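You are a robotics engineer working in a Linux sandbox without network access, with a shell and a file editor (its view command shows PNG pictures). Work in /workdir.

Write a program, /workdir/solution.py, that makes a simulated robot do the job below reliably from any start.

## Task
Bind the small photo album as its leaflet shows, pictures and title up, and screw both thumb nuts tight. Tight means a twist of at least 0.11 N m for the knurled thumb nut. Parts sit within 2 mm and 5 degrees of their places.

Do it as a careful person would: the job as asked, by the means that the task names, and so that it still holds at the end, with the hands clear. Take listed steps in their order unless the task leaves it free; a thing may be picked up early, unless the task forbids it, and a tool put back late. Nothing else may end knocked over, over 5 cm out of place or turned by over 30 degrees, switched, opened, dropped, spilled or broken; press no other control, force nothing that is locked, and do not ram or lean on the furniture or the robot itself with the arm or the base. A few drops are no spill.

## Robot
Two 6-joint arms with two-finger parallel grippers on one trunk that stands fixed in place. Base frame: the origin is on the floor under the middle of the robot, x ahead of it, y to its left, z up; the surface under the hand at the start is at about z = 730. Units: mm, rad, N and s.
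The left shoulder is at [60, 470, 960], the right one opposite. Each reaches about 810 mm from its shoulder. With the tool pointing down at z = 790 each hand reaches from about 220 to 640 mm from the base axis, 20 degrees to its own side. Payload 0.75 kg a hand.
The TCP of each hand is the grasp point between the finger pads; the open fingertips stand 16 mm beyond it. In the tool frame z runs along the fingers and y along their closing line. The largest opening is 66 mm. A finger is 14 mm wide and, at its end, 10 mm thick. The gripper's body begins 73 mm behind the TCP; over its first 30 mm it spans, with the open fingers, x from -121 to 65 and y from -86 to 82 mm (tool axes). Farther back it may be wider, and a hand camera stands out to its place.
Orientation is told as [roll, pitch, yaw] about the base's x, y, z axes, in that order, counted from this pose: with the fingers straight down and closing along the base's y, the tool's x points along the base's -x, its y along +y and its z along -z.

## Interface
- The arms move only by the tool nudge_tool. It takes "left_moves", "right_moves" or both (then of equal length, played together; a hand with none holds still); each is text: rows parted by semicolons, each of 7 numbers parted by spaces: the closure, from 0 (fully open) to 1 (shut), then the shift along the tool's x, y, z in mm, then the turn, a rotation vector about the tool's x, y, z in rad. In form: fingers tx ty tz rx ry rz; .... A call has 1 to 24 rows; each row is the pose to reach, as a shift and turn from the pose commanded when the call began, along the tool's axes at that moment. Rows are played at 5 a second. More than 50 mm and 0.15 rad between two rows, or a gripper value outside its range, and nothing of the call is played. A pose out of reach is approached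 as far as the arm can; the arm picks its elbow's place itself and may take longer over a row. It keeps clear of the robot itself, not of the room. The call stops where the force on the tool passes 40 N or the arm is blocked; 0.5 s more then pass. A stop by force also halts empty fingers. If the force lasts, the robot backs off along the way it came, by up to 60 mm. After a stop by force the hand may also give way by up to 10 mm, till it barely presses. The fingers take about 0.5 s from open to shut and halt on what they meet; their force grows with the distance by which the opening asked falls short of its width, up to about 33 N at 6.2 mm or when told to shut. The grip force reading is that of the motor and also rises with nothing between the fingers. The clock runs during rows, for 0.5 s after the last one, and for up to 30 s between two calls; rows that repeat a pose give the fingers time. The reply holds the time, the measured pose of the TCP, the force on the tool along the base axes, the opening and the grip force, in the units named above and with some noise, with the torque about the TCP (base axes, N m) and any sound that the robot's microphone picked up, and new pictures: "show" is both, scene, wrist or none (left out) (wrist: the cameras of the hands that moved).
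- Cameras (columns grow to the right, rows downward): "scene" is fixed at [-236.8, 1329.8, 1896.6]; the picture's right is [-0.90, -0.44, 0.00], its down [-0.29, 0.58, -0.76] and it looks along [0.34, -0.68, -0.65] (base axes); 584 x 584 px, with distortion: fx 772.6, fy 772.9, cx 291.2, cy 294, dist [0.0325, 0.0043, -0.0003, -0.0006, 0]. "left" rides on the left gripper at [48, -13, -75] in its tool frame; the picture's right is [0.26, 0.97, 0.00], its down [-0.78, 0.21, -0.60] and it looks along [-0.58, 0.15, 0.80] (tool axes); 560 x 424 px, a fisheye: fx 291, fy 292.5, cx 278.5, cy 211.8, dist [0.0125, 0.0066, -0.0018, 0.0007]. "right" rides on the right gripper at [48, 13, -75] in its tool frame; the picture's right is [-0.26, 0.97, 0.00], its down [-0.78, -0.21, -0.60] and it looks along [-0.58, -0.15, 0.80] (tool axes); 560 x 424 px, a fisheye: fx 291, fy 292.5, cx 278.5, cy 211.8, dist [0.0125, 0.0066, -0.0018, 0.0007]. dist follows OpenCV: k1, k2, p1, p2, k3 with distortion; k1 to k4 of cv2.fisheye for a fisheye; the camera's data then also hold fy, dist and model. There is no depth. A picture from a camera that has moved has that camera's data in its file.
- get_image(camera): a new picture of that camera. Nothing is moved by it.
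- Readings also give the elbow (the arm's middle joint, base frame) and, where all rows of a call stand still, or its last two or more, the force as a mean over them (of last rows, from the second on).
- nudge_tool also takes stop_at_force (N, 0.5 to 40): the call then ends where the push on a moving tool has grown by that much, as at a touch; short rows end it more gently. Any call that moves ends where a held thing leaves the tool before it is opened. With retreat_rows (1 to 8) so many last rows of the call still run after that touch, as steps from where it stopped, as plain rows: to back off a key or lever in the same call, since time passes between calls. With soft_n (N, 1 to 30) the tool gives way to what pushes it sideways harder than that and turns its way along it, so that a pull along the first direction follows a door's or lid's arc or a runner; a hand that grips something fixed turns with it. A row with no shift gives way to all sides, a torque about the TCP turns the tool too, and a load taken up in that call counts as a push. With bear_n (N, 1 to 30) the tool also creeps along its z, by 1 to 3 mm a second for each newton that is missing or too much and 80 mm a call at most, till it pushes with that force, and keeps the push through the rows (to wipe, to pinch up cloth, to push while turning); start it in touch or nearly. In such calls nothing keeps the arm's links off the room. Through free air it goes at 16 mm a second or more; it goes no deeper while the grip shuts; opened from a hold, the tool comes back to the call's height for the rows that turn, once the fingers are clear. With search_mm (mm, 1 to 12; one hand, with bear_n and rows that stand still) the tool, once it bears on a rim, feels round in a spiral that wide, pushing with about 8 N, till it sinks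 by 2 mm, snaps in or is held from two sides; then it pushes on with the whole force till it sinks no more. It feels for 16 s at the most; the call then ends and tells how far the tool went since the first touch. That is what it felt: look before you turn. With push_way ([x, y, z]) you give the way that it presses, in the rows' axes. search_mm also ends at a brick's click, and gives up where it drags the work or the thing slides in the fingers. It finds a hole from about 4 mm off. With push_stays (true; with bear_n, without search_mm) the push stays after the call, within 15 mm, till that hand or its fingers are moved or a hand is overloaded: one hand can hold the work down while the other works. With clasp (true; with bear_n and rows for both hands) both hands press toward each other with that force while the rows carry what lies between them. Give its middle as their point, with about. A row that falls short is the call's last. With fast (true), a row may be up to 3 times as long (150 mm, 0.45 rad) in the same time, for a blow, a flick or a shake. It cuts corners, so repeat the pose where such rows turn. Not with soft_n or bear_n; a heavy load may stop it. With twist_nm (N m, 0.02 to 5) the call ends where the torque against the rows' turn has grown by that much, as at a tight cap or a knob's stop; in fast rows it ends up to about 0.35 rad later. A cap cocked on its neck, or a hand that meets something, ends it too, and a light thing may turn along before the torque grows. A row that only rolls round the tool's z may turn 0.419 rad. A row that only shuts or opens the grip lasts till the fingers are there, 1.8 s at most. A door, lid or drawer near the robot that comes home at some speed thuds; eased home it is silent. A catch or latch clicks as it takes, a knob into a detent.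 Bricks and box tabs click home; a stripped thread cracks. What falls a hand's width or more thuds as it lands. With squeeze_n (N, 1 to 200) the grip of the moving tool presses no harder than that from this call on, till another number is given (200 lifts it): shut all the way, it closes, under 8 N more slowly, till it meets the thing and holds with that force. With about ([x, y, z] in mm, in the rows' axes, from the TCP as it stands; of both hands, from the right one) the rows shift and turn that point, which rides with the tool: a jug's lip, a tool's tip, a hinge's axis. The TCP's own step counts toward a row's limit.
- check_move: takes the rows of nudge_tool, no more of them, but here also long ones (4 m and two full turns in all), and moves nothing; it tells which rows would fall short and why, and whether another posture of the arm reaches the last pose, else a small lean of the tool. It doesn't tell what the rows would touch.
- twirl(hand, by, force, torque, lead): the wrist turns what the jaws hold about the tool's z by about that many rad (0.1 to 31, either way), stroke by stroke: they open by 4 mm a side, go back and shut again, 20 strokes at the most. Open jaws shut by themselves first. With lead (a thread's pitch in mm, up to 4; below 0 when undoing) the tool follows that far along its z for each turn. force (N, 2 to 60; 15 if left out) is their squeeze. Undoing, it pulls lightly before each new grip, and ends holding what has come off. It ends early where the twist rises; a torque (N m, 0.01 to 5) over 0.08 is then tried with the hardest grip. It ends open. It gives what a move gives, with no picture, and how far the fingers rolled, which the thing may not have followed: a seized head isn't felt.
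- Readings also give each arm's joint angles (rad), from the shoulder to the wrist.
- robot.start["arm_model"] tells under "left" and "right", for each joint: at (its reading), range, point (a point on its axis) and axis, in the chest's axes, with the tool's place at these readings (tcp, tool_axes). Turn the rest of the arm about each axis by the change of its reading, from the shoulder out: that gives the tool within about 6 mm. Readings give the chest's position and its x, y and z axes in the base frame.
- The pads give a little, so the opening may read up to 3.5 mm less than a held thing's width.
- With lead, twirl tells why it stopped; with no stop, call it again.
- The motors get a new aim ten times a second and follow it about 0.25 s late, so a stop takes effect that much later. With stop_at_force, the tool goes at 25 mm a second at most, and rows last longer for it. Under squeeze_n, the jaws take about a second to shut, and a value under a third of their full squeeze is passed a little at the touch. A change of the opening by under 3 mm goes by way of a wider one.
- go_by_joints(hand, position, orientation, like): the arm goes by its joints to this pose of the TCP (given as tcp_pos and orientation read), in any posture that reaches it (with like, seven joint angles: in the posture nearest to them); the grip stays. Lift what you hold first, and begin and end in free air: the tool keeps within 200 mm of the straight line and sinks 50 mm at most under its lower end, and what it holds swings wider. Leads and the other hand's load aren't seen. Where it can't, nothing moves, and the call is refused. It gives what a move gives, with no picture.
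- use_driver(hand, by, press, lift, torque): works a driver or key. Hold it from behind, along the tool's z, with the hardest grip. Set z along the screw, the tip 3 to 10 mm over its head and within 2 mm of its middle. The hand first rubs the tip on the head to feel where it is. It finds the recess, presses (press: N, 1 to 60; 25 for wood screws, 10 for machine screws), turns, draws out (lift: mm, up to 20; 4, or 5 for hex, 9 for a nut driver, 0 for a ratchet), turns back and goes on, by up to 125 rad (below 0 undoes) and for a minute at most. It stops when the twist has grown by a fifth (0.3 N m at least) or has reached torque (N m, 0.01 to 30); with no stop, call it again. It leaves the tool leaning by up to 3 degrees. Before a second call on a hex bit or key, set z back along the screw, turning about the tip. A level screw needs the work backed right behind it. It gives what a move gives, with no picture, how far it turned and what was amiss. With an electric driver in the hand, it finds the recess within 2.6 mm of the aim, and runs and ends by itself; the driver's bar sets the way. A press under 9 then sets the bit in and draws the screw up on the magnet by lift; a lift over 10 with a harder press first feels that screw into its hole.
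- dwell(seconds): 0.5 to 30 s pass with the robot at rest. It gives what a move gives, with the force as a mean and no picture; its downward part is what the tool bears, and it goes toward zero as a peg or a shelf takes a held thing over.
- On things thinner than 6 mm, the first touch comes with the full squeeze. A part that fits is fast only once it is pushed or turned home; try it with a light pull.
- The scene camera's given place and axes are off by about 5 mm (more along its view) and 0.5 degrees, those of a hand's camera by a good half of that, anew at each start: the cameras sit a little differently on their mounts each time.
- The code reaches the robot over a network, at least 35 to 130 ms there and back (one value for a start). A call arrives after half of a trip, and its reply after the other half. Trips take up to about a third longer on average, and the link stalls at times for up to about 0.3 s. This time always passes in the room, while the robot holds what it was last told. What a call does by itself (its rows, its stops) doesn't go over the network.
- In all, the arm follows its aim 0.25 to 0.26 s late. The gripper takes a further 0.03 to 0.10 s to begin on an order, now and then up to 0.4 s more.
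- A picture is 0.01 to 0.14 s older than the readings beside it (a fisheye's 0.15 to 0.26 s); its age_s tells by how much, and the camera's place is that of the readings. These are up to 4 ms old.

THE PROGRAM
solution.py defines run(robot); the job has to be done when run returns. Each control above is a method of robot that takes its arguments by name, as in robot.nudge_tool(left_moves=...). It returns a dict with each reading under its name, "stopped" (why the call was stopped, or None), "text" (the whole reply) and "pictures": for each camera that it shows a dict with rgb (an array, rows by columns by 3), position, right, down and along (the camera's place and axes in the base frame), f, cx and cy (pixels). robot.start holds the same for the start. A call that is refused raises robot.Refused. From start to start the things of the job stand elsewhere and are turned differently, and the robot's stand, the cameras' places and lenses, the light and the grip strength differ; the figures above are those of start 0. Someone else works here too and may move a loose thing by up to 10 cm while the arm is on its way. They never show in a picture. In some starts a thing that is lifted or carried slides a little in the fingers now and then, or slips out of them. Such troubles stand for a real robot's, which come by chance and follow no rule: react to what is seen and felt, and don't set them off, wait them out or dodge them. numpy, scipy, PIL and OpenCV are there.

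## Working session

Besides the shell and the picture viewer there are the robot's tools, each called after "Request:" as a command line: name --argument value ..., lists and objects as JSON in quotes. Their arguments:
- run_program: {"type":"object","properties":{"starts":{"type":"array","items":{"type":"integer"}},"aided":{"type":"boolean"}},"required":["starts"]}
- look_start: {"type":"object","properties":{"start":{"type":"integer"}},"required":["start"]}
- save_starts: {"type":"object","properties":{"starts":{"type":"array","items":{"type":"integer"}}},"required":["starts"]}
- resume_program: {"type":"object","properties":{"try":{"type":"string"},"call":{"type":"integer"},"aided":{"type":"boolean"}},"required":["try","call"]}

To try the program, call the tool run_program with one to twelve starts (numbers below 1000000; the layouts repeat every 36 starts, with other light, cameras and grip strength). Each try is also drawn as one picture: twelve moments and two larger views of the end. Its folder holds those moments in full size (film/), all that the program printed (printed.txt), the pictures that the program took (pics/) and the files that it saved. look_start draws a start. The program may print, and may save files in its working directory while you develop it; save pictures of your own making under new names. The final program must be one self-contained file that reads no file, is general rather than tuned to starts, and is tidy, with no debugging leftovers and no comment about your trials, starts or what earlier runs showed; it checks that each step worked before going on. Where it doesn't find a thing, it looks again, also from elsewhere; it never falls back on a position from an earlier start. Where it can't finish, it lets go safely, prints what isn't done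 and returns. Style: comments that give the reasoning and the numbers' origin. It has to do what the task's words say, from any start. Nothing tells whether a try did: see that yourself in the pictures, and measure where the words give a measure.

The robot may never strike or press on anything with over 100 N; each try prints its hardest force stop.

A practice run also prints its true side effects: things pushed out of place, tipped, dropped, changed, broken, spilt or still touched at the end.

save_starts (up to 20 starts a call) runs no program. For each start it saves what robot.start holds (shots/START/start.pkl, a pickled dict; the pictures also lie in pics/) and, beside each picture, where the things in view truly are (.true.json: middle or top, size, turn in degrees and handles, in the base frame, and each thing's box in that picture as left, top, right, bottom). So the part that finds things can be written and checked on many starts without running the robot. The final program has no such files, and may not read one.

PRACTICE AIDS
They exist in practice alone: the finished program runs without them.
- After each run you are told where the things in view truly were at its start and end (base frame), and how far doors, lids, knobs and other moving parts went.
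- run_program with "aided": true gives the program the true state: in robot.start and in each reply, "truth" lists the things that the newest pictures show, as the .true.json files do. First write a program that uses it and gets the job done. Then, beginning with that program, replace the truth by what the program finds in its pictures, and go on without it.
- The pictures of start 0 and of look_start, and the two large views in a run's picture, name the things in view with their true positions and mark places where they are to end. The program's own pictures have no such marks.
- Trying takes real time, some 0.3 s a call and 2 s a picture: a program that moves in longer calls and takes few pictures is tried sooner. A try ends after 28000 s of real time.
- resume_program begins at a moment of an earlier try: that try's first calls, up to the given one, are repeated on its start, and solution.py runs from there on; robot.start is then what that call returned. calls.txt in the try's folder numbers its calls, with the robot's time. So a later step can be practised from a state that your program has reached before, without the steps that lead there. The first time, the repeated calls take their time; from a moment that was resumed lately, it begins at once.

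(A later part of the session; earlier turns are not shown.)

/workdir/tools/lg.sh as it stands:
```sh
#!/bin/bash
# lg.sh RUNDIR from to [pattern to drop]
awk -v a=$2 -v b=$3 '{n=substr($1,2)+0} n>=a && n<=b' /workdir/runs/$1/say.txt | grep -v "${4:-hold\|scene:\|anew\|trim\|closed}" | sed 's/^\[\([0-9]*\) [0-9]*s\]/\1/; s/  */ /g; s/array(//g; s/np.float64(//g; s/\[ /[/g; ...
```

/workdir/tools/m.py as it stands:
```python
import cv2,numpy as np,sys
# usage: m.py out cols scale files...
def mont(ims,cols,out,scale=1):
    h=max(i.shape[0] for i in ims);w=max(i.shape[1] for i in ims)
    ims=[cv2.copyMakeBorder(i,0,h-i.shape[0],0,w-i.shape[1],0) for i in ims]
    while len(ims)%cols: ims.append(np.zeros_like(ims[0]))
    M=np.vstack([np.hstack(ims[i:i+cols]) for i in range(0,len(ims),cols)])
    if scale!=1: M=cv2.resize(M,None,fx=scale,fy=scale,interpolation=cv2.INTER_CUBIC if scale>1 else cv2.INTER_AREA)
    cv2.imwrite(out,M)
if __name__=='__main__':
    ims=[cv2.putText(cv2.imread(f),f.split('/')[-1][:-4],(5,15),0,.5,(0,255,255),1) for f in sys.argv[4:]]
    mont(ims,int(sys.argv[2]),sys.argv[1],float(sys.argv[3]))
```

```bash
cd /workdir; W=330 tools/lg.sh 027_start19 40 640 'trim\|over\|  in ' | cut -c1-330
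```

```text
43 calibrated 51 misfit [2.71 4.75 11.24] [333.9 -51.5 744.2 0. -0. -90.1]
55 calibrated 63 misfit [2.55 4.49 10.42] [333.9 -50.7 743.7 0. 0. -90.1]
55 scene: blu [496, 28, 745, -1, -10, 8] n533; spa [307, 202, 747, 1, 1, 102] n289; spa [432, 118, 740, -18, -6, 27] n288; spa [494, 127, 746, 8, 2, 26] n256; spa [324, 277, 758, -2, -15, 119] n234; ora [328, -238, 736, 14, 0, 166] n380; yel [397, 243, 743, 15, 1, 8] n299; gre [509, -140, 745, -1, 0, 178] n467; fro [548, -50, 74
55 cwd /workdir/runs/027_start19
56 PLAN Grasp blue page left cost 0.9 at [496.1 28.5 744.8 -1.1 -10.3 8.5] n533 off 15 tilt 20 ask -0 lift 0.0 direct
63 anew Grasp blue page left cost 1.0 at [496. 27.9 745. -0.2 -10.4 8.4] n255 off 15 tilt 20 ask -0 lift 0.0 direct
70 down [1.9 1.7 2. -0.1 0.3 -0.1]
72 closed 57.3 [2.7 1.7 2. -0.1 0.5 -0.1]
74 hold [0.2 -0.5 1. 0.7 -0. -1.7] n126 0.78 57.3
78 hold [0. 0.1 -0.2 -0.1 -0.1 -0.] n125 0.77 57.3
81 hold [0. 0. 0. 0.2 -0.1 0.] n125 0.77 57.3
89 hold [0. -0. 0.1 0.4 0.1 0.] n121 0.75 57.3
97 PLACED blue page ([1.3, 0.2, -1.2, 0.7, 0.4, 0.1]), 268, 0.81))
97 DONE blue page
97 PLAN Grasp spacer left cost 0.4 at [307.1 201.6 747.3 1.4 0.9 101.9] n289 off 15 tilt 9 ask -1 lift 0.0 direct
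105 anew Grasp spacer left cost 0.4 at [307.3 201.8 746.8 2.3 0.8 101.8] n164 off 15 tilt 9 ask -2 lift 0.0 direct
109 down [-0.4 -0.1 0.3 0. 0.1 -0.]
111 closed 13.6 [-0. -0.5 0.2 0.2 0.2 0.2]
113 hold [-1.1 0.2 -0.1 0. -0.9 -0.2] n54 0.77 13.6
118 hold [-0. 0. -0.3 -0. -0.1 0.1] n58 0.81 13.6
121 hold [-0.1 -0. 0.4 0. 0.1 0.] n55 0.77 13.6
126 hold [-0.3 -0. 0.3 0. 0.2 0.1] n53 0.75 13.6
134 PLACED spacer ([-0.8, -0.9, -0.6, 0.8, 0.1, 0.2]), 153, 0.76))
134 DONE spacer
137 PLAN Grasp orange page right cost 3.5 at [327.5 -237.5 735.5 13.8 0.2 165.8] n380 off 25 tilt -0 ask -3 lift 6.4 direct
144 anew Grasp orange page right cost 2.7 at [327.5 -237.2 736.5 14.3 0.2 165.9] n291 off 25 tilt -0 ask -3 lift 5.7 direct
150 down [0.4 -0.8 -0.9 0.4 -0. 0.3]
152 closed 54.2 [0.3 -1. -1.4 0.5 -0.3 0.3]
153 ! nudge_tool stopped in row 5 (right hand): the held thing left the tool
153 SETBACK the right hand was stopped in row 5 (right hand): the held thing left the tool
164 scene: ora [325, -240, 736, 14, 0, 162] n260; spa [494, 129, 748, 6, 2, 26] n256; spa [324, 277, 759, 1, -15, 118] n135; spa [431, 116, 741, -18, -6, 27] n288; yel [398, 244, 743, 16, 1, 8] n164; gre [510, -140, 746, -1, 0, 178] n467; fro [549, -48, 746, -1, 0, 2] n532; thu [312, -275, 736, -5, 87, 94] n51; thu [275, -16, 72
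164 PLAN Grasp orange page right cost 2.9 at [325.2 -240.2 736.2 13.5 0.3 162.4] n260 off -5 tilt -5 ask 3 lift 5.5 direct
171 unseen
174 anew Grasp orange page right cost 1.4 at [414.5 -248.9 730.2 -1.2 0.2 157.9] n271 off 25 tilt 5 ask -0 lift 3.0 direct
174 PLAN Grasp orange page right cost 0.6 at [414.5 -248.9 730.2 -1.2 0.2 157.9] n271 off 25 tilt 5 ask -0 lift 3.0 direct
182 anew Grasp orange page right cost 1.1 at [413.4 -248.9 729.1 -0.7 0.1 157.8] n272 off 25 tilt 5 ask -0 lift 4.0 direct
191 down [-0.4 0.4 -0.1 -0.6 -0. -0.7]
193 closed 56.7 [-0.4 0.2 -0.3 -0.5 -0. -0.5]
195 hold [-0.1 -0.2 1.2 1.6 0.3 -0.6] n109 0.66 56.7
201 hold [0.5 0. -0.3 0.1 0.1 0.] n111 0.67 56.7
204 hold [0. -0. -0. -0.1 -0.1 0.] n111 0.67 56.7
209 hold [0. 0. -0.1 0. 0.1 -0.] n114 0.69 56.7
217 PLACED orange page ([-0.8, 0.9, -1.6, 0.8, 0.1, 0.1]), 279, 0.79))
217 DONE orange page
220 PLAN Grasp spacer left cost 0.9 at [493.6 128.6 747.7 5.9 1.6 26.] n256 off 35 tilt 8 ask -6 lift 2.2 direct
226 anew Grasp spacer left cost 1.0 at [492.8 126.1 746.9 5.4 0.4 26.9] n175 off 35 tilt 10 ask -5 lift 2.2 direct
235 down [0.9 0.4 2.1 -0.2 -0.3 0.6]
237 closed 14.0 [1. -0.8 2.4 0.1 -0.5 0.6]
239 hold [0.8 -0.1 -1.2 0. -1.3 -0.6] n44 0.58 14.0
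244 hold [0.1 0.1 -0.4 0. -0.2 0.2] n55 0.74 13.9
247 hold [-0.1 0. 0.2 0. 0.1 0.] n55 0.74 13.9
255 hold [-0.1 0.1 0. -0. -0. 0.1] n57 0.76 13.9
263 PLACED spacer ([-0. , -0.5, -1.3, 0.5, -0. , 0.4]), 166, 0.73))
263 DONE spacer
263 PLAN Grasp spacer left cost 0.1 at [324. 277. 758.7 0.6 -15.3 118.5] n135 off 25 tilt -15 ask 1 lift 0.0 
269 anew Grasp yellow page left cost 1.7 at [398.4 242.7 744.6 13.9 0.6 8.4] n101 off 15 tilt 4 ask -3 lift 3.2 direct
269 PLAN Grasp yellow page left cost 0.9 at [398.4 242.7 744.6 13.9 0.6 8.4] n101 off 15 tilt 4 ask -3 lift 3.2 direct
276 anew Grasp yellow page left cost 2.6 at [398.3 242.8 743.4 15.2 0.7 8.4] n222 off 15 tilt 4 ask -3 lift 5.3 direct
282 down [0.5 -1.8 -0.8 0.2 -0.1 0.5]
284 closed 56.6 [0.6 -2.1 -1.2 0.2 -0. 0.5]
286 hold [1.1 0.6 -0.2 -1.2 -0.6 0.1] n90 0.56 56.6
286 rider? spacer up 51 0.55 down 29 0.26
292 SETBACK the spacer comes up with the yellow page
302 scene: yel [398, 240, 743, 12, 1, 8] n228; spa [324, 275, 757, 0, -15, 118] n183; spa [434, 115, 739, -16, -6, 28] n148; gre [510, -142, 746, -2, 0, 178] n467; fro [547, -52, 747, 2, 0, 3] n146; thu [311, -267, 729, 2, -1, 0] n55 | rests [[549, -50, 93], [375, 214, 12]]
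302 PLAN Grasp spacer left cost 0.1 at [323.9 275.1 757. -0.4 -14.6 118.3] n183 off 15 tilt -15 ask -0 lift 0.0 
308 anew Grasp spacer left cost 0.1 at [324.2 275. 756.8 -0.9 -14.3 118.3] n138 off 15 tilt -14 ask -1 lift 0.0 
312 down [-0.4 1. -0.9 -0. -0.2 -0.2]
314 closed 13.9 [-0.5 1.2 -1. -0.1 -0.2 0.2]
316 hold [-0.5 -0.1 1. -0. 1.3 -0.5] n41 0.56 13.8
316 rider? yellow page up 16 0.58 down 1 0.04
316 lay down [544. 284. 732.3 0. -0. 90.]
320 hold [-0.1 -0. 0.1 -0. -0.1 0.1] n42 0.60 13.8
326 PLAN Grasp yellow page left cost 0.7 at [398.2 240.1 744.1 12.8 0.9 8.1] n101 off 35 tilt 4 ask 0 lift 3.1 direct
333 unseen
336 anew Grasp yellow page left cost 1.6 at [581. 211. 730.6 1. -0.6 -27.] n167 off 15 tilt 6 ask -0 lift 2.8 direct
336 PLAN Grasp yellow page left cost 0.8 at [581. 211. 730.6 1. -0.6 -27.] n167 off 15 tilt 6 ask -0 lift 2.8 direct
343 anew Grasp yellow page left cost 1.4 at [578.6 210.7 729.3 1.2 0.1 -26.7] n228 off 15 tilt 5 ask -0 lift 4.1 direct
350 down [-0.2 -0.3 -0.2 0.3 0.3 0.]
352 closed 56.9 [-0.3 -0.5 -0.5 0.3 0.3 0.]
354 hold [0.7 0. 0.9 -0.1 0.2 -0.1] n100 0.62 56.9
354 rider? spacer up 51 0.58 down 28 0.25
360 SETBACK the spacer comes up with the yellow page
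370 scene: yel [578, 209, 730, 0, 0, -27] n308; spa [538, 282, 732, 11, -1, 83] n166; spa [432, 116, 742, 13, -4, 27] n98; gre [510, -142, 746, -2, 0, 178] n467; fro [547, -52, 747, 2, 0, 3] n146; thu [311, -267, 729, 2, -1, 0] n55 | rests [[546, -50, 93], [371, 214, 14]]
370 PLAN Grasp spacer left cost 0.0 at [538.1 282.5 731.8 11. -1.3 83.1] n166 off 25 tilt 4 ask 11 lift 0.0 
377 anew Grasp spacer left cost 0.0 at [538.1 281.7 732.1 10.3 -1.7 83.] n127 off 25 tilt 3 ask 10 lift 0.0 
382 down [0.7 0.4 -0.7 -0.2 -0. -0.]
384 closed 13.8 [1.2 0.2 -1.2 -0. 0. 0.3]
386 hold [-0.3 -0.1 1.1 -0. 2.5 -0.1] n46 0.58 13.8
386 rider? yellow page up 12 0.41 down 0 0.00
386 lay down [391.4 217.3 747.1 0. -0. -48.]
392 hold [0.1 0. 0.2 -0. 0.2 -0.] n43 0.54 13.8
398 PLAN Grasp yellow page left cost 0.6 at [578.4 208.9 730.6 -1.2 0.2 -27.1] n308 off 25 tilt 5 ask -0 lift 2.7 direct
406 unseen
409 anew None
409 search for yellow page
451 scene: yel [311, 235, 746, -4, 0, -158] n394; spa [432, 115, 740, -18, -4, 29] n196; spa [393, 217, 746, -2, 0, -48] n132; gre [509, -140, 745, -1, 0, 178] n432; fro [547, -50, 746, -1, 1, 3] n506; thu [311, -267, 729, 1, 0, 0] n115; thu [275, -16, 729, 0, -3, 0] n111 | rests [[548, -50, 93], [371, 216, 12]]
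452 PLAN Grasp yellow page left cost 0.4 at [311.3 234.7 745.9 -4. 0.5 -158.2] n394 off 15 tilt 10 ask 0 lift 0.0 direct
459 anew Grasp yellow page left cost 0.6 at [310. 234.6 746.2 -1.3 0.8 -158.2] n233 off 15 tilt 9 ask 0 lift 0.0 direct
463 down [1.2 -1.1 -0.2 0.2 0.2 -0.1]
465 closed 56.7 [1.9 -0.4 -0. 0.1 0.3 0.3]
467 hold [-0.2 0.1 0.2 0.2 0.1 0.1] n107 0.66 56.7
467 rider? spacer up 39 0.48 down 2 0.02
473 SETBACK the spacer comes up with the yellow page
483 scene: yel [312, 236, 746, -2, 0, -158] n346; spa [394, 218, 747, -2, 0, -48] n155; spa [435, 115, 741, 12, -4, 26] n138; gre [509, -144, 748, -5, 0, 178] n119; fro [549, -52, 748, 2, 0, 3] n506; thu [311, -267, 729, 1, 0, 0] n115; thu [275, -16, 729, 0, -3, 0] n111 | rests [[548, -50, 93], [371, 213, 12]]
483 PLAN Grasp spacer left cost 0.1 at [393.6 218.1 747.3 -1.9 0.3 -47.8] n155 off 5 tilt 5 ask -2 lift 0.0 
490 anew Grasp spacer left cost 0.1 at [393.2 218.1 747.2 -3.2 0.3 -47.9] n107 off 5 tilt 5 ask -3 lift 0.0 
495 down [-0.2 -0.5 0.6 0.8 -0.2 0.5]
497 closed 13.8 [-0.3 -0.6 -0.7 0.7 -0.3 0.5]
499 hold [0.8 -0.2 0.7 0. 2.1 0.3] n39 0.57 13.8
499 rider? yellow page up 13 0.52 down 0 0.00
499 lay down [421.7 226.7 746. 0. -0. -78.]
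503 hold [0. -0. -0. -0. -0.2 -0.1] n38 0.56 13.7
509 PLAN Grasp yellow page left cost 0.4 at [311.7 235.8 746.1 -3.1 0.9 -158.3] n346 off 25 tilt 9 ask -0 lift 0.0 direct
518 unseen
521 anew Grasp yellow page left cost 1.7 at [358.8 282.6 742.1 12. 4.3 172.2] n170 off 5 tilt -11 ask -0 lift 0.2 direct
521 PLAN Grasp yellow page left cost 0.9 at [358.8 282.6 742.1 12. 4.3 172.2] n170 off 5 tilt -11 ask -0 lift 0.2 direct
529 anew Grasp yellow page left cost 0.9 at [358.9 282.3 741.8 11.9 4.1 172.2] n279 off 5 tilt -11 ask -0 lift 0.6 direct
536 down [-0.7 0.5 -1.4 -0.5 0.6 0.6]
538 closed 56.8 [-1. -0.2 -2.3 -0.4 0.6 0.8]
540 hold [-1.4 -0.3 0.8 -0. 0.4 1.7] n102 0.65 56.8
540 rider? spacer up 23 0.40 down 0 0.00
544 hold [-0.2 0.1 -0.2 0.1 -0. -0.1] n101 0.65 56.8
547 hold [0. -0. 0.2 -0.3 -0.1 0.] n102 0.66 56.8
552 hold [-0.1 0. 0.1 1.3 6.7 -0.1] n105 0.67 56.8
556 hold [0. 0. 0. 0.1 0.1 -0.] n110 0.70 56.8
562 hold [-0.1 0. 0.2 0.8 5.9 -0.3] n110 0.69 56.8
566 hold [-0. 0. 0. 0.3 0.1 -0.1] n106 0.66 56.8
574 hold [0. -0. 0. -0. 1.8 -0.] n112 0.70 56.8
575 lay down [329. 204.7 746. 0. -0. 103.5]
580 hold [-0.1 0. 0.1 -0.2 -0. -0.] n101 0.63 56.8
586 PLAN Grasp yellow page left cost 0.3 at [329. 204.7 746. 0. -0. 103.5] n279 off 15 tilt 10 ask 0 lift 0.0 direct
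594 anew Grasp yellow page left cost 0.3 at [328. 203.2 746.3 0.9 0.2 103.3] n228 off 15 tilt 10 ask 0 lift 0.0 direct
600 down [0.4 -1.4 -1. -0.1 -0.4 0.1]
602 closed 56.7 [0.3 -1.2 -1.4 -0.3 -0.4 0.1]
604 hold [-0.8 0.1 0.6 -0.7 0.1 0.1] n101 0.64 56.7
604 rider? spacer up 38 0.47 down 2 0.02
610 SETBACK the spacer comes up with the yellow page
621 scene: yel [329, 203, 746, -2, 0, 103] n306; spa [434, 115, 741, 12, -6, 28] n165; spa [300, 123, 747, 0, 1, 35] n126; gre [508, -145, 748, -6, 1, 178] n143; fro [548, -53, 747, 3, 0, 2] n506; thu [275, -16, 729, 1, -3, 0] n47; thu [311, -267, 729, 1, 0, 0] n115 | rests [[548, -50, 93], [374, 214, 12]]
621 PLAN Grasp spacer left cost 0.1 at [300. 122.8 747.1 -0.3 1.2 35.] n126 off 25 tilt 19 ask 0 lift 0.0 
627 anew Grasp spacer left cost 0.1 at [300.3 123.1 747.5 -1.2 1.4 35.] n108 off 25 tilt 19 ask 1 lift 0.0 
631 down [0.1 -1.6 -0.2 0.3 0.3 -0.1]
633 closed 13.6 [0.8 -1.9 0. 0.5 0.4 -0.3]
635 hold [-0.4 0.4 0.6 0. -1.2 0.4] n41 0.54 13.6
635 rider? yellow page up 9 0.32 down 3 0.12
635 lay down [383.6 227.8 746. 0. -0. 102.]
639 hold [-0. 0.1 -0.5 0. 0.4 -0.1] n39 0.52 13.6
```

```bash
cd /workdir; cat tools/pc.py; python tools/pc.py 027_start19 3 1 263-276 286 316 354 386
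```

```text
"""pc.py RUN cols scale n1 n2 ... (or a-b): montage of the pictures of these calls -> /tmp/a.png"""
import sys,pickle,glob,cv2
sys.path.insert(0,'/workdir/tools')
from m import mont
def files(run):
    d='/workdir/runs/'+run; ns=[]
    with open(d+'/calls.pkl','rb') as f:
        while True:
            try: n,_,_,r=pickle.load(f)
            except EOFError: break
            if n and r['pictures']: ns.append(n)
    fs=sorted([x for x in glob.glob(d+'/pics/*.png') if int(x.split('/')[-1].split('_')[0])>0],key=lambda x:int(x.split('/')[-1].split('_')[0]))
    assert len(fs)==len(ns),(len(fs),len(ns))
    return dict(zip(ns,fs))
if __name__=='__main__':
    F=files(sys.argv[1]); want=[]
    for a in sys.argv[4:]:
        lo,hi=map(int,(a+'-'+a).split('-')[:2]); want+=[n for n in F if lo<=n<=hi]
    print(want)
    mont([cv2.putText(cv2.imread(F[n]),str(n),(5,20),0,.7,(0,255,255),2) for n in want],int(sys.argv[2]),'/tmp/a.png',float(sys.argv[3]))
[263, 267, 269, 274, 276, 286, 316, 354, 386]
```

View /tmp/a.png

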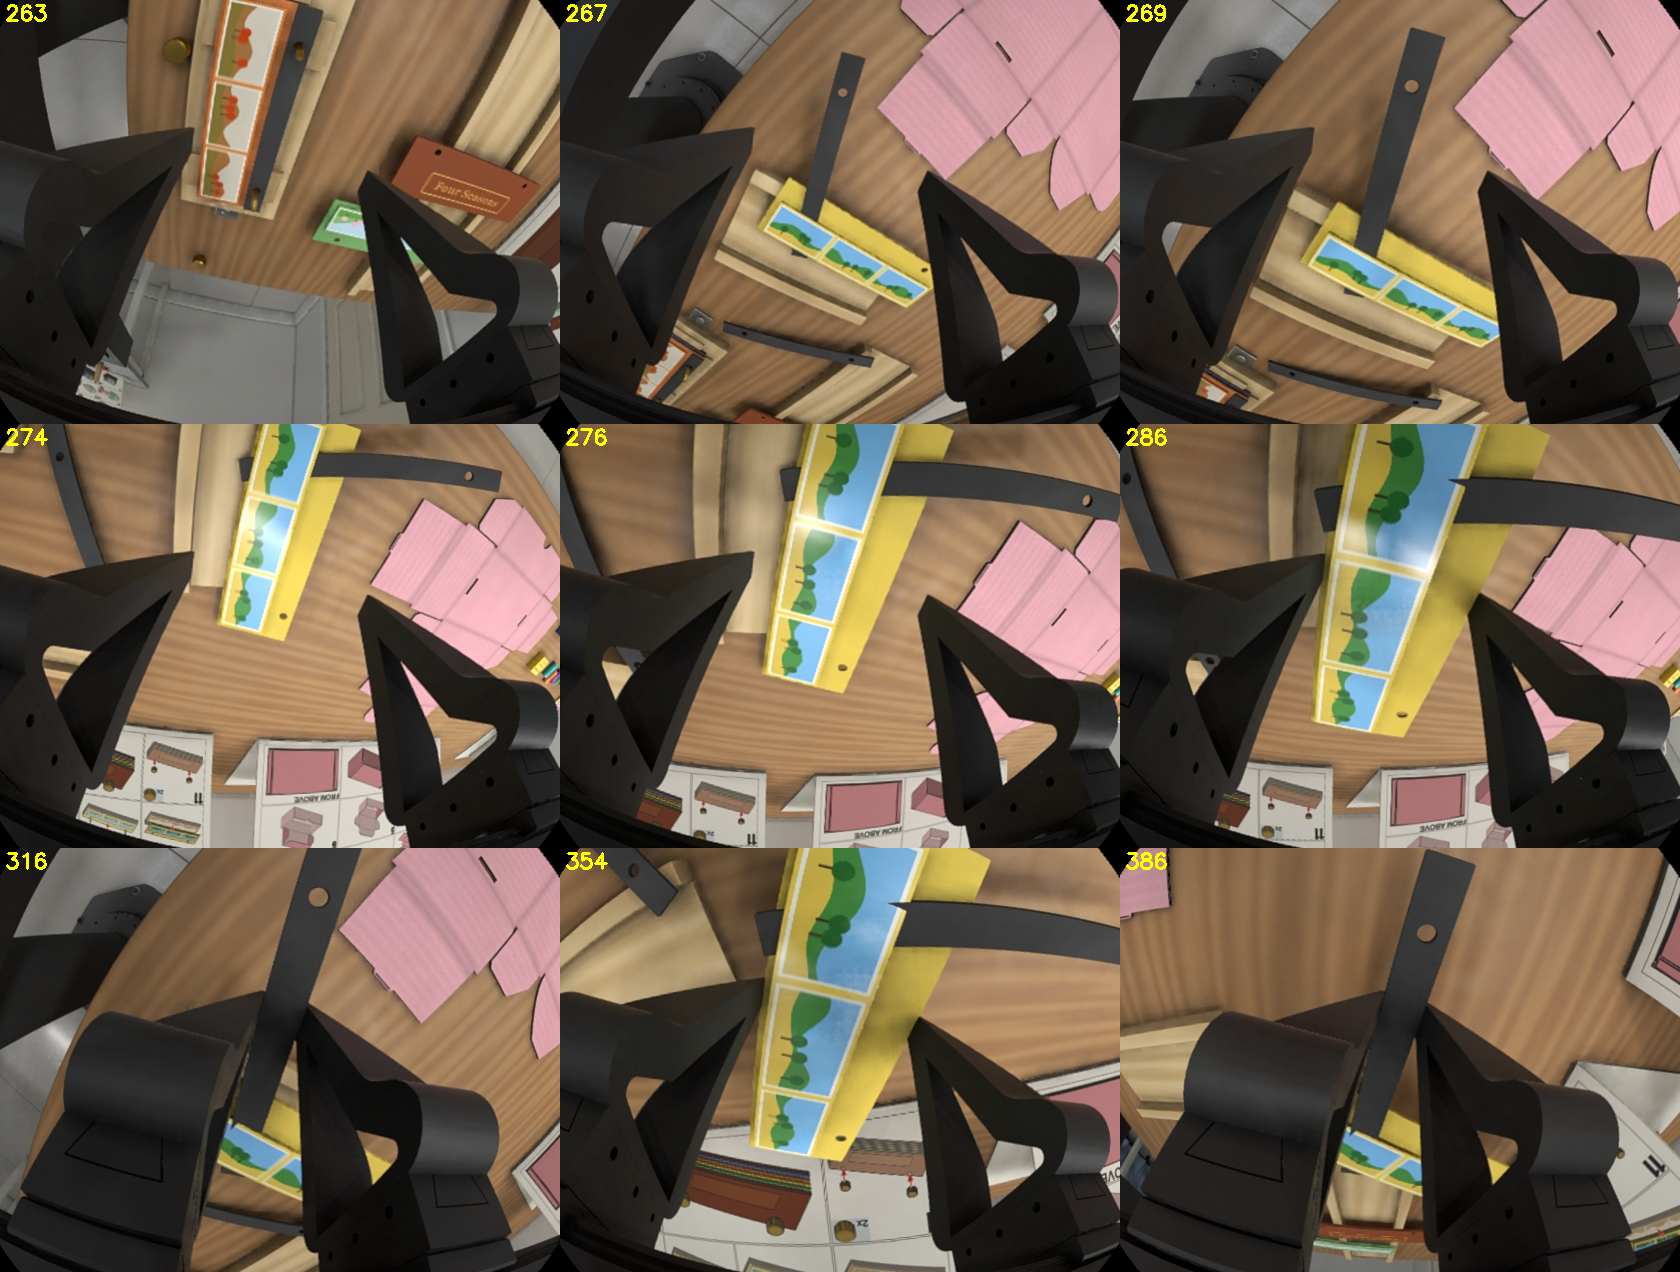

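```bash
cd /workdir; W=330 tools/lg.sh 027_start20 50 420 'trim\|over\|  in \|hold' | cut -c1-400; python tools/pc.py 027_start20 3 1 25-30 375-398 | tail -1
```

```text
54 calibrated 69 misfit [1.73 4.77 13.33] [379.5 -1. 743.6 0. 0.1 -90.1]
54 scene: blu [303, 224, 744, 0, 10, -87] n337; spa [396, 283, 745, 2, 0, 92] n357; spa [518, 60, 746, 18, 0, 170] n350; spa [352, 281, 746, 2, 0, 92] n334; spa [502, 340, 739, -1, 7, 6] n251; ora [525, -200, 745, 0, 0, 30] n498; yel [472, 293, 742, 6, 3, 70] n331; gre [561, -89, 745, 1, 0, 4] n494; fro [556, 0, 745, 0, 0, 4] n5
54 cwd /workdir/runs/027_start20
76 down [0.3 -0.5 -0.7 0.4 0.4 0.]
78 closed 56.8 [0. -0.4 -0.7 0.5 0.4 -0.2]
97 scene: blu [303, 224, 744, 0, 10, -87] n337; spa [396, 282, 745, 0, 0, 92] n357; spa [502, 339, 740, -1, 7, 6] n186; spa [518, 61, 748, 14, 0, 171] n174; spa [352, 281, 746, 2, 0, 92] n334; ora [526, -200, 746, 0, -1, 30] n498; yel [472, 292, 743, 6, 3, 70] n218; gre [562, -89, 746, 0, 0, 4] n494; thu [338, -195, 728, -1, -4,
97 PLAN Grasp blue page left cost 0.7 at [303. 224.3 744. 0.3 9.8 -87.2] n337 off 45 tilt -15 ask -0 lift 0.8 direct
104 anew Grasp blue page left cost 0.7 at [303.9 223.7 744.2 0.9 9.8 -87.2] n293 off 45 tilt -15 ask -0 lift 0.0 direct
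110 down [0.1 0. 0. -0.6 0.1 0.9]
112 closed 57.0 [-0.3 0.2 0. -0.7 0. 0.8]
113 ! nudge_tool stopped in row 7 (left hand): the held thing left the tool
113 SETBACK the left hand was stopped in row 7 (left hand): the held thing left the tool
123 scene: blu [304, 224, 744, -1, 10, -88] n402; spa [353, 281, 745, 1, 0, 91] n272; spa [398, 283, 745, 9, 0, 92] n212; spa [503, 340, 739, -1, 7, 6] n119; spa [520, 61, 747, 12, -1, 170] n92; ora [526, -200, 746, 0, 0, 30] n498; yel [472, 293, 744, 5, 3, 70] n129; gre [562, -87, 745, 5, 0, 4] n494; thu [338, -195, 728, -1, -4
123 PLAN Grasp blue page left cost 2.1 at [304.5 224.3 743.5 -0.9 9.7 -88.] n402 off 75 tilt -15 ask 0 lift 0.0 direct
129 anew Grasp blue page left cost 2.2 at [304.6 223.8 743.9 0.3 9.7 -88.] n293 off 75 tilt -15 ask -0 lift 0.0 direct
133 down [-0.7 -0.1 -0.7 -0.1 -0.3 -0.2]
135 closed 57.0 [-0.8 0. -0.8 -0.2 -0.4 -0.2]
139 ! nudge_tool stopped in row 10 (left hand): the held thing left the tool
139 SETBACK the left hand was stopped in row 10 (left hand): the held thing left the tool
148 scene: blu [341, 241, 748, 5, 0, -91] n398; spa [520, 60, 745, 12, -1, 170] n169; spa [396, 282, 746, 8, 0, 92] n121; spa [353, 281, 746, 1, 0, 92] n167; spa [503, 339, 740, -1, 7, 6] n107; ora [527, -204, 741, 14, 5, 20] n74; yel [472, 293, 744, 6, 3, 70] n115; gre [563, -100, 745, -10, 2, -174] n126; thu [317, -134, 731, 1
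148 PLAN Grasp spacer left cost 1.1 at [353.1 280.9 746. 1.2 0.1 91.5] n167 off 55 tilt 45 ask 1 lift 0.0 
155 unseen
158 anew Grasp spacer left cost 1.3 at [353.1 280.9 746. 1.2 0.1 91.5] n167 off 55 tilt 45 ask 1 lift 0.0 
163 down [0.2 2.3 -0.5 0.3 0.4 1.1]
165 closed 14.7 [0.4 2.8 -0.7 0.3 0.5 1.2]
167 rider? blue page up 1 0.01 down 12 0.09
167 lay down [556. 171.6 750.6 0. -0. -160.5]
178 PLAN Grasp blue page left cost 1.6 at [342.3 240. 748.6 6. 0.3 -90.9] n243 off 25 tilt -10 ask -0 lift 0.0 direct
186 anew Grasp blue page left cost 1.2 at [348.5 242. 745.5 1.2 -0. -87.9] n331 off 25 tilt -10 ask -0 lift 0.0 direct
194 down [0.6 -0.5 0.6 0.1 -0.1 -0.2]
196 closed 57.1 [0.8 -0.6 0.7 0.1 0. -0.2]
216 PLACED blue page ([0.2, -0.3, -0.2, 0.3, 0. , -0.3]), 313, 0.81))
216 DONE blue page
216 PLAN Grasp spacer left cost 0.3 at [556. 171.6 750.6 0. -0. -160.5] n167 off 25 tilt 5 ask 0 lift 0.0 direct
224 anew Grasp spacer left cost 0.4 at [554.1 169. 745.2 0.4 -0. -162.2] n179 off 25 tilt 5 ask 0 lift 0.0 direct
230 down [1.3 -0.4 1.3 -0.2 -0.3 0.3]
232 closed 13.9 [1.5 -0.6 2.1 -0. -0.2 0.2]
257 PLACED spacer ([1. , -0.1, 1.3, -0.9, -0.5, -0.1]), 170, 0.79))
257 DONE spacer
257 search for orange page
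298 scene: ora [525, -200, 745, 0, 0, 30] n366; spa [518, 60, 745, -2, 0, 170] n277; spa [438, 294, 742, 11, -7, 130] n260; spa [529, 382, 730, 11, 0, 47] n207; yel [537, 327, 729, -2, 0, 110] n307; gre [561, -89, 745, 0, 0, 4] n585; thu [338, -195, 728, 0, -3, 0] n118; thu [317, -137, 729, 3, -2, 0] n117 | rests [[558, 1, 94], 
298 PLAN Grasp orange page right cost 0.3 at [525.1 -200.2 744.8 0.5 -0.2 30.4] n366 off 15 tilt -5 ask -0 lift 0.0 direct
304 anew Grasp orange page right cost 0.4 at [525. -199.9 745. 1.2 0.1 30.4] n307 off 15 tilt -5 ask -0 lift 0.0 direct
312 down [-1.2 -0.5 -0.5 0. 0.2 0.2]
314 closed 56.8 [-1.8 0.1 -0.6 -0.2 -0. 0.2]
339 PLACED orange page ([-0.5, 1.6, -0.4, 1.2, 0.3, -0.]), 324, 0.85))
339 DONE orange page
341 PLAN Grasp spacer left cost 0.6 at [517.6 60.2 745.1 -2.2 -0.1 170.5] n277 off 35 tilt 5 ask -2 lift 0.0 direct
347 anew Grasp spacer left cost 0.6 at [517.7 60.9 745.4 -2. 0.3 170.4] n184 off 35 tilt 5 ask -2 lift 0.0 direct
354 down [0.6 0.5 0.4 0.3 -0.2 -0.1]
356 closed 14.0 [0.5 1. 0.5 0.1 -0.2 -0.]
377 PLACED spacer ([-0.7, 0.5, 0.8, -0.3, -0.4, 0.1]), 175, 0.77))
377 DONE spacer
377 PLAN Grasp yellow page left cost 1.4 at [536.5 327. 729.3 -1.8 0.2 110.] n307 off 25 tilt 5 ask 0 lift 4.5 direct
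384 anew Grasp yellow page left cost 0.7 at [536.9 327.4 729.2 -0.1 0. 110.1] n246 off 25 tilt 5 ask 0 lift 3.3 direct
388 down [-0.7 0.2 0.1 0.1 0.1 0.1]
390 closed 57.0 [0.1 -0.4 -0.3 0.2 0.2 -0.]
392 rider? spacer up 36 0.52 down 0 0.00
398 SETBACK the spacer comes up with the yellow page
409 scene: yel [540, 326, 729, -1, 0, 110] n304; spa [532, 380, 730, 4, 0, 47] n218; spa [438, 294, 741, -7, -7, 131] n213; gre [561, -89, 745, 0, 0, 4] n585; thu [338, -195, 728, 0, -3, 0] n118; thu [317, -137, 729, 3, -2, 0] n117 | rests [[557, 1, 94], [376, 283, 3]]
409 PLAN Grasp spacer left cost 0.7 at [532.4 380.5 730. 3.9 -0.4 46.8] n218 off 45 tilt 5 ask 4 lift 2.2 
416 anew Grasp spacer left cost 0.6 at [532.7 380.7 730.7 3.2 -0.2 46.7] n147 off 45 tilt 5 ask 3 lift 1.6 
420 down [-0.2 -0.1 -0.2 -0.1 0.2 -0.1]
[26, 28, 375, 377, 382, 384, 392]
```

View /tmp/a.png

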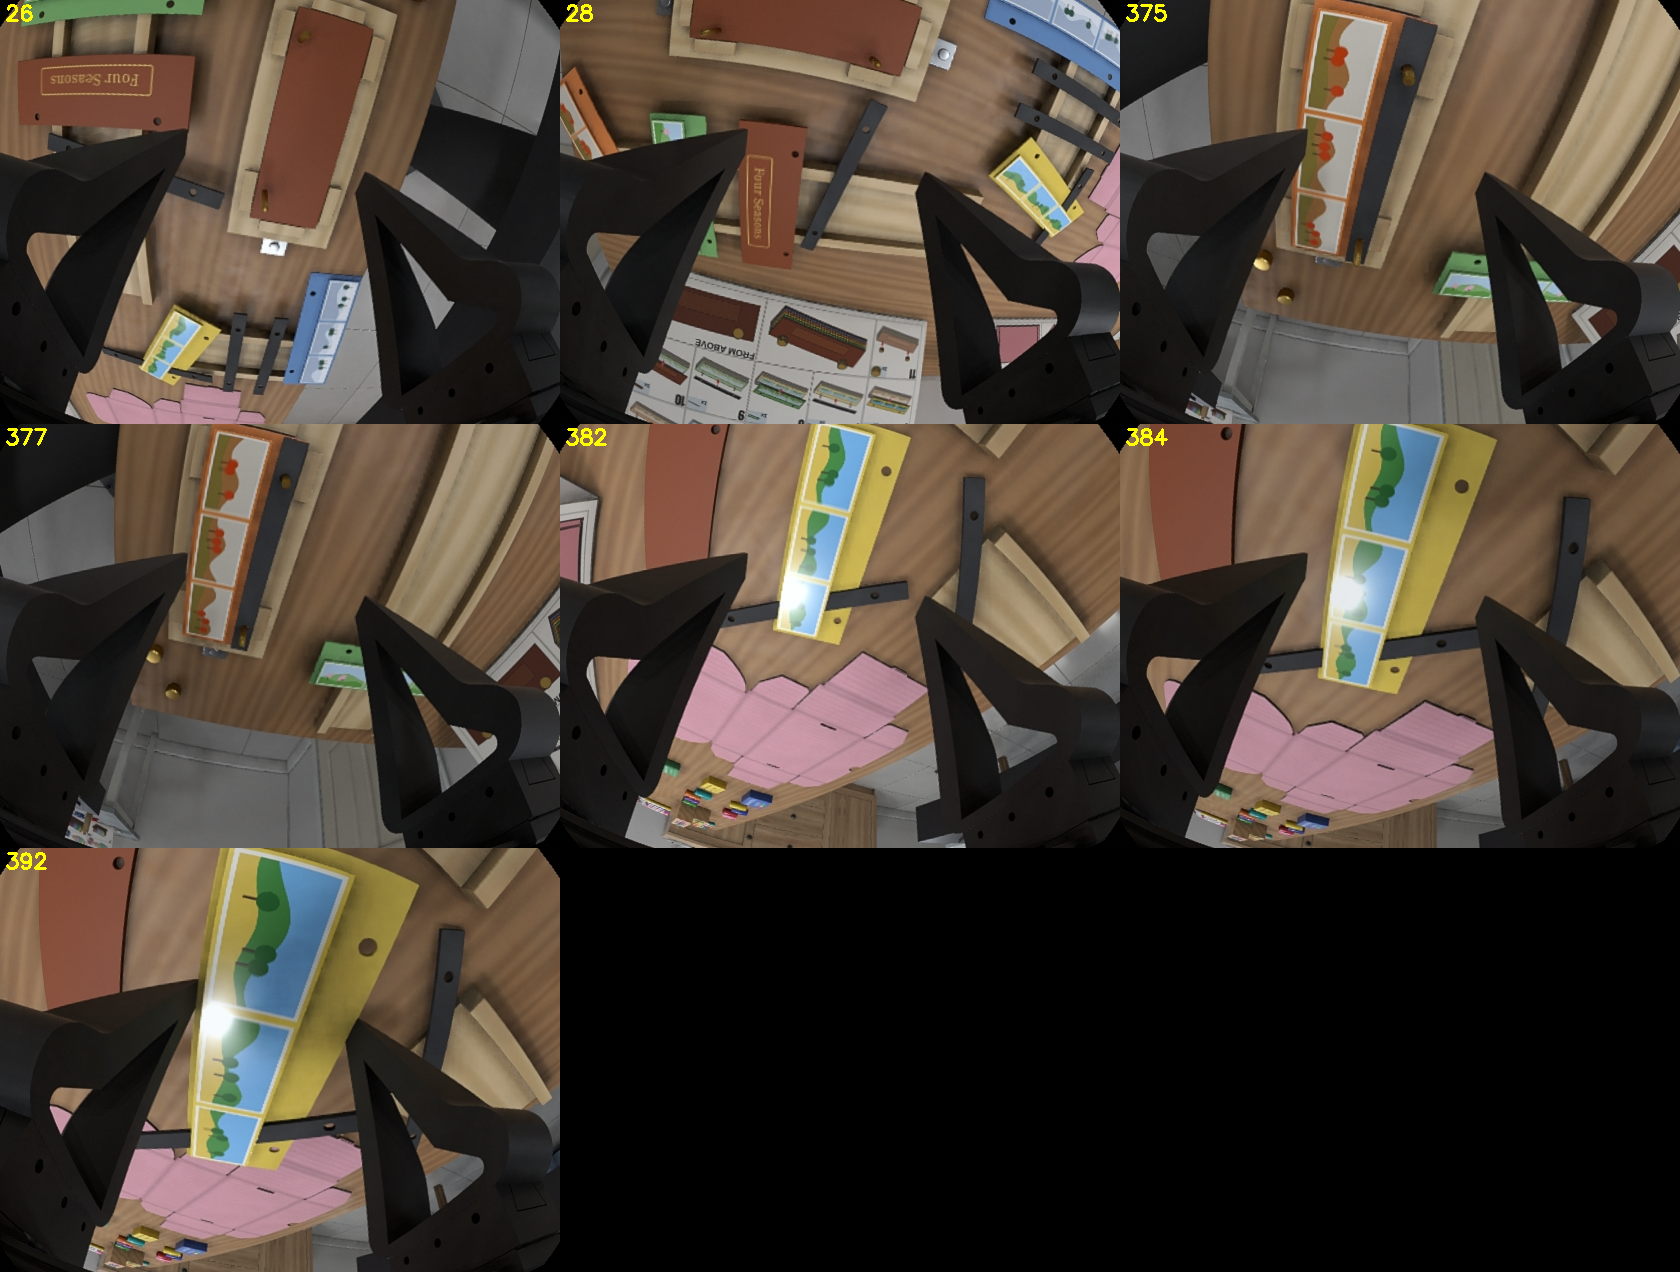

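```bash
cd /workdir; W=200 tools/lg.sh 027_start20 409 740 'trim\|over\|  in \|PLAN\|down \[' | cut -c1-200 | head -50;  python tools/pc.py 027_start20 4 0.7 416-440 500-530 | tail -1
```

```text
409 scene: yel [540, 326, 729, -1, 0, 110] n304; spa [532, 380, 730, 4, 0, 47] n218; spa [438, 294, 741, -7, -7, 131] n213; gre [561, -89, 745, 0, 0, 4] n585; thu [338, -195, 728, 0, -3, 0] n118; thu 
416 anew Grasp spacer left cost 0.6 at [532.7 380.7 730.7 3.2 -0.2 46.7] n147 off 45 tilt 5 ask 3 lift 1.6 
422 closed 14.0 [0.1 0.1 -0.7 -0.2 0.2 -0.1]
424 hold [0.1 -0.2 1. -0. 0.7 0.] n49 0.59 14.0
424 rider? yellow page up 17 0.59 down 8 0.24
429 hold [-0. 0. -0.2 0. 0. -0.] n53 0.63 14.0
442 unseen
445 anew None
445 search for yellow page
488 scene: yel [577, 191, 746, 1, 0, -112] n365; spa [438, 294, 741, -1, -8, 131] n234; spa [546, 145, 746, 1, 1, -175] n83; gre [561, -90, 745, 0, 0, 4] n589; thu [317, -137, 729, 3, -3, 0] n119; thu
496 anew Grasp yellow page left cost 0.5 at [577.2 190.6 745.3 1.4 0.4 -112.1] n274 off 25 tilt 5 ask 0 lift 0.0 direct
508 closed 57.2 [-0. -2.2 0.1 0.5 -0.3 -0.3]
510 hold [0.2 0.4 0.8 -0.7 -0.4 0.9] n106 0.61 57.2
510 rider? spacer up 33 0.47 down 0 0.00
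516 SETBACK the spacer comes up with the yellow page
526 scene: yel [574, 192, 746, 1, 0, -111] n325; spa [438, 294, 741, -5, -7, 131] n174; spa [544, 146, 746, 0, 0, -175] n143; gre [561, -88, 745, 5, 0, 4] n589; thu [317, -137, 729, 3, -3, 0] n119; th
532 anew Grasp spacer left cost 0.7 at [543.5 145.7 745.7 -0.7 0.8 -174.7] n140 off 45 tilt 11 ask -1 lift 2.2 
540 closed 14.0 [0.8 -0.5 -0.7 -0.2 0.1 0.1]
542 hold [-1.8 -0.3 0.6 0. 0.7 0.] n42 0.57 14.0
542 rider? yellow page up 19 0.66 down 8 0.27
546 hold [0.1 0. 0. -0. 0. -0.] n44 0.59 14.0
559 unseen
562 anew Pull yellow page left cost 13.2 at [587. 119.7 745.8 -0.1 0.1 -141.8] n185 off 43 tilt 30 ask 9 [-49.46 62.88 0.]
568 anew Pull yellow page left cost 13.2 at [587.2 119.6 745.4 -0.2 0. -141.6] n243 off 43 tilt 30 ask 9 [-49.7 62.69 0.]
572 hook [1.3 0.2 1.8 -0.1 0. 0.]
590 anew Grasp yellow page left cost 1.1 at [555. 129.3 744.9 1.1 0.1 -92.5] n284 off 35 tilt 5 ask -0 lift 3.0 direct
596 closed 57.2 [0.3 -0.5 -0.5 0. 0. 0.3]
598 hold [0.5 0.5 1.1 -0.6 -0.1 0.7] n115 0.63 57.2
598 rider? spacer up 39 0.53 down 0 0.00
604 SETBACK the spacer comes up with the yellow page
614 scene: yel [554, 129, 745, 1, 0, -92] n345; spa [437, 294, 741, -6, -7, 131] n164; spa [541, 75, 746, 0, 0, 24] n148; gre [562, -103, 743, -9, 1, -175] n129; thu [317, -137, 729, 3, -3, 0] n119; t
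620 anew Grasp spacer left cost 1.1 at [541. 75.7 746.3 0.5 -0.6 24.4] n107 off 35 tilt 36 ask -0 lift 2.6 
630 closed 14.0 [0.4 -1.7 -1.3 0.5 0.3 -0.6]
632 hold [0.9 0.5 0.7 -0. -1. 0.4] n41 0.55 14.0
632 rider? yellow page up 11 0.54 down 1 0.01
636 hold [-0.3 -0. -0.2 0. 0.1 -0.1] n39 0.51 14.0
650 unseen
653 anew None
653 search for yellow page
698 scene: yel [310, 288, 742, 11, -10, 6] n385; spa [438, 294, 740, -6, -7, 131] n278; spa [364, 282, 750, -15, -4, 124] n224; gre [561, -90, 744, 0, 0, 4] n473; thu [316, -138, 728, 0, -1, 0] n117; 
705 anew Grasp yellow page left cost 2.1 at [311.1 287.8 742.4 9.9 -10.7 5.4] n272 off 35 tilt 1 ask -0 lift 2.6 direct
711 closed 57.3 [-0.2 -0.7 -0.6 0.4 0.1 -0.]
713 hold [0.4 -0.1 0.9 1.6 0. -0.2] n121 0.65 57.3
713 rider? spacer up 37 0.50 down 0 0.00
719 SETBACK the spacer comes up with the yellow page
729 scene: yel [311, 289, 742, 10, -11, 5] n287; spa [439, 294, 740, -6, -7, 131] n194; spa [366, 282, 751, -14, -4, 123] n184; gre [563, -89, 744, 5, 0, 4] n473; thu [316, -138, 728, 0, -1, 0] n117; 
736 anew Grasp spacer left cost 1.2 at [365.4 282.3 750.6 -15.3 -4.8 123.4] n148 off 45 tilt 25 ask 15 lift 2.2 
[416, 424, 429, 440, 510, 522, 524, 526, 530]
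```

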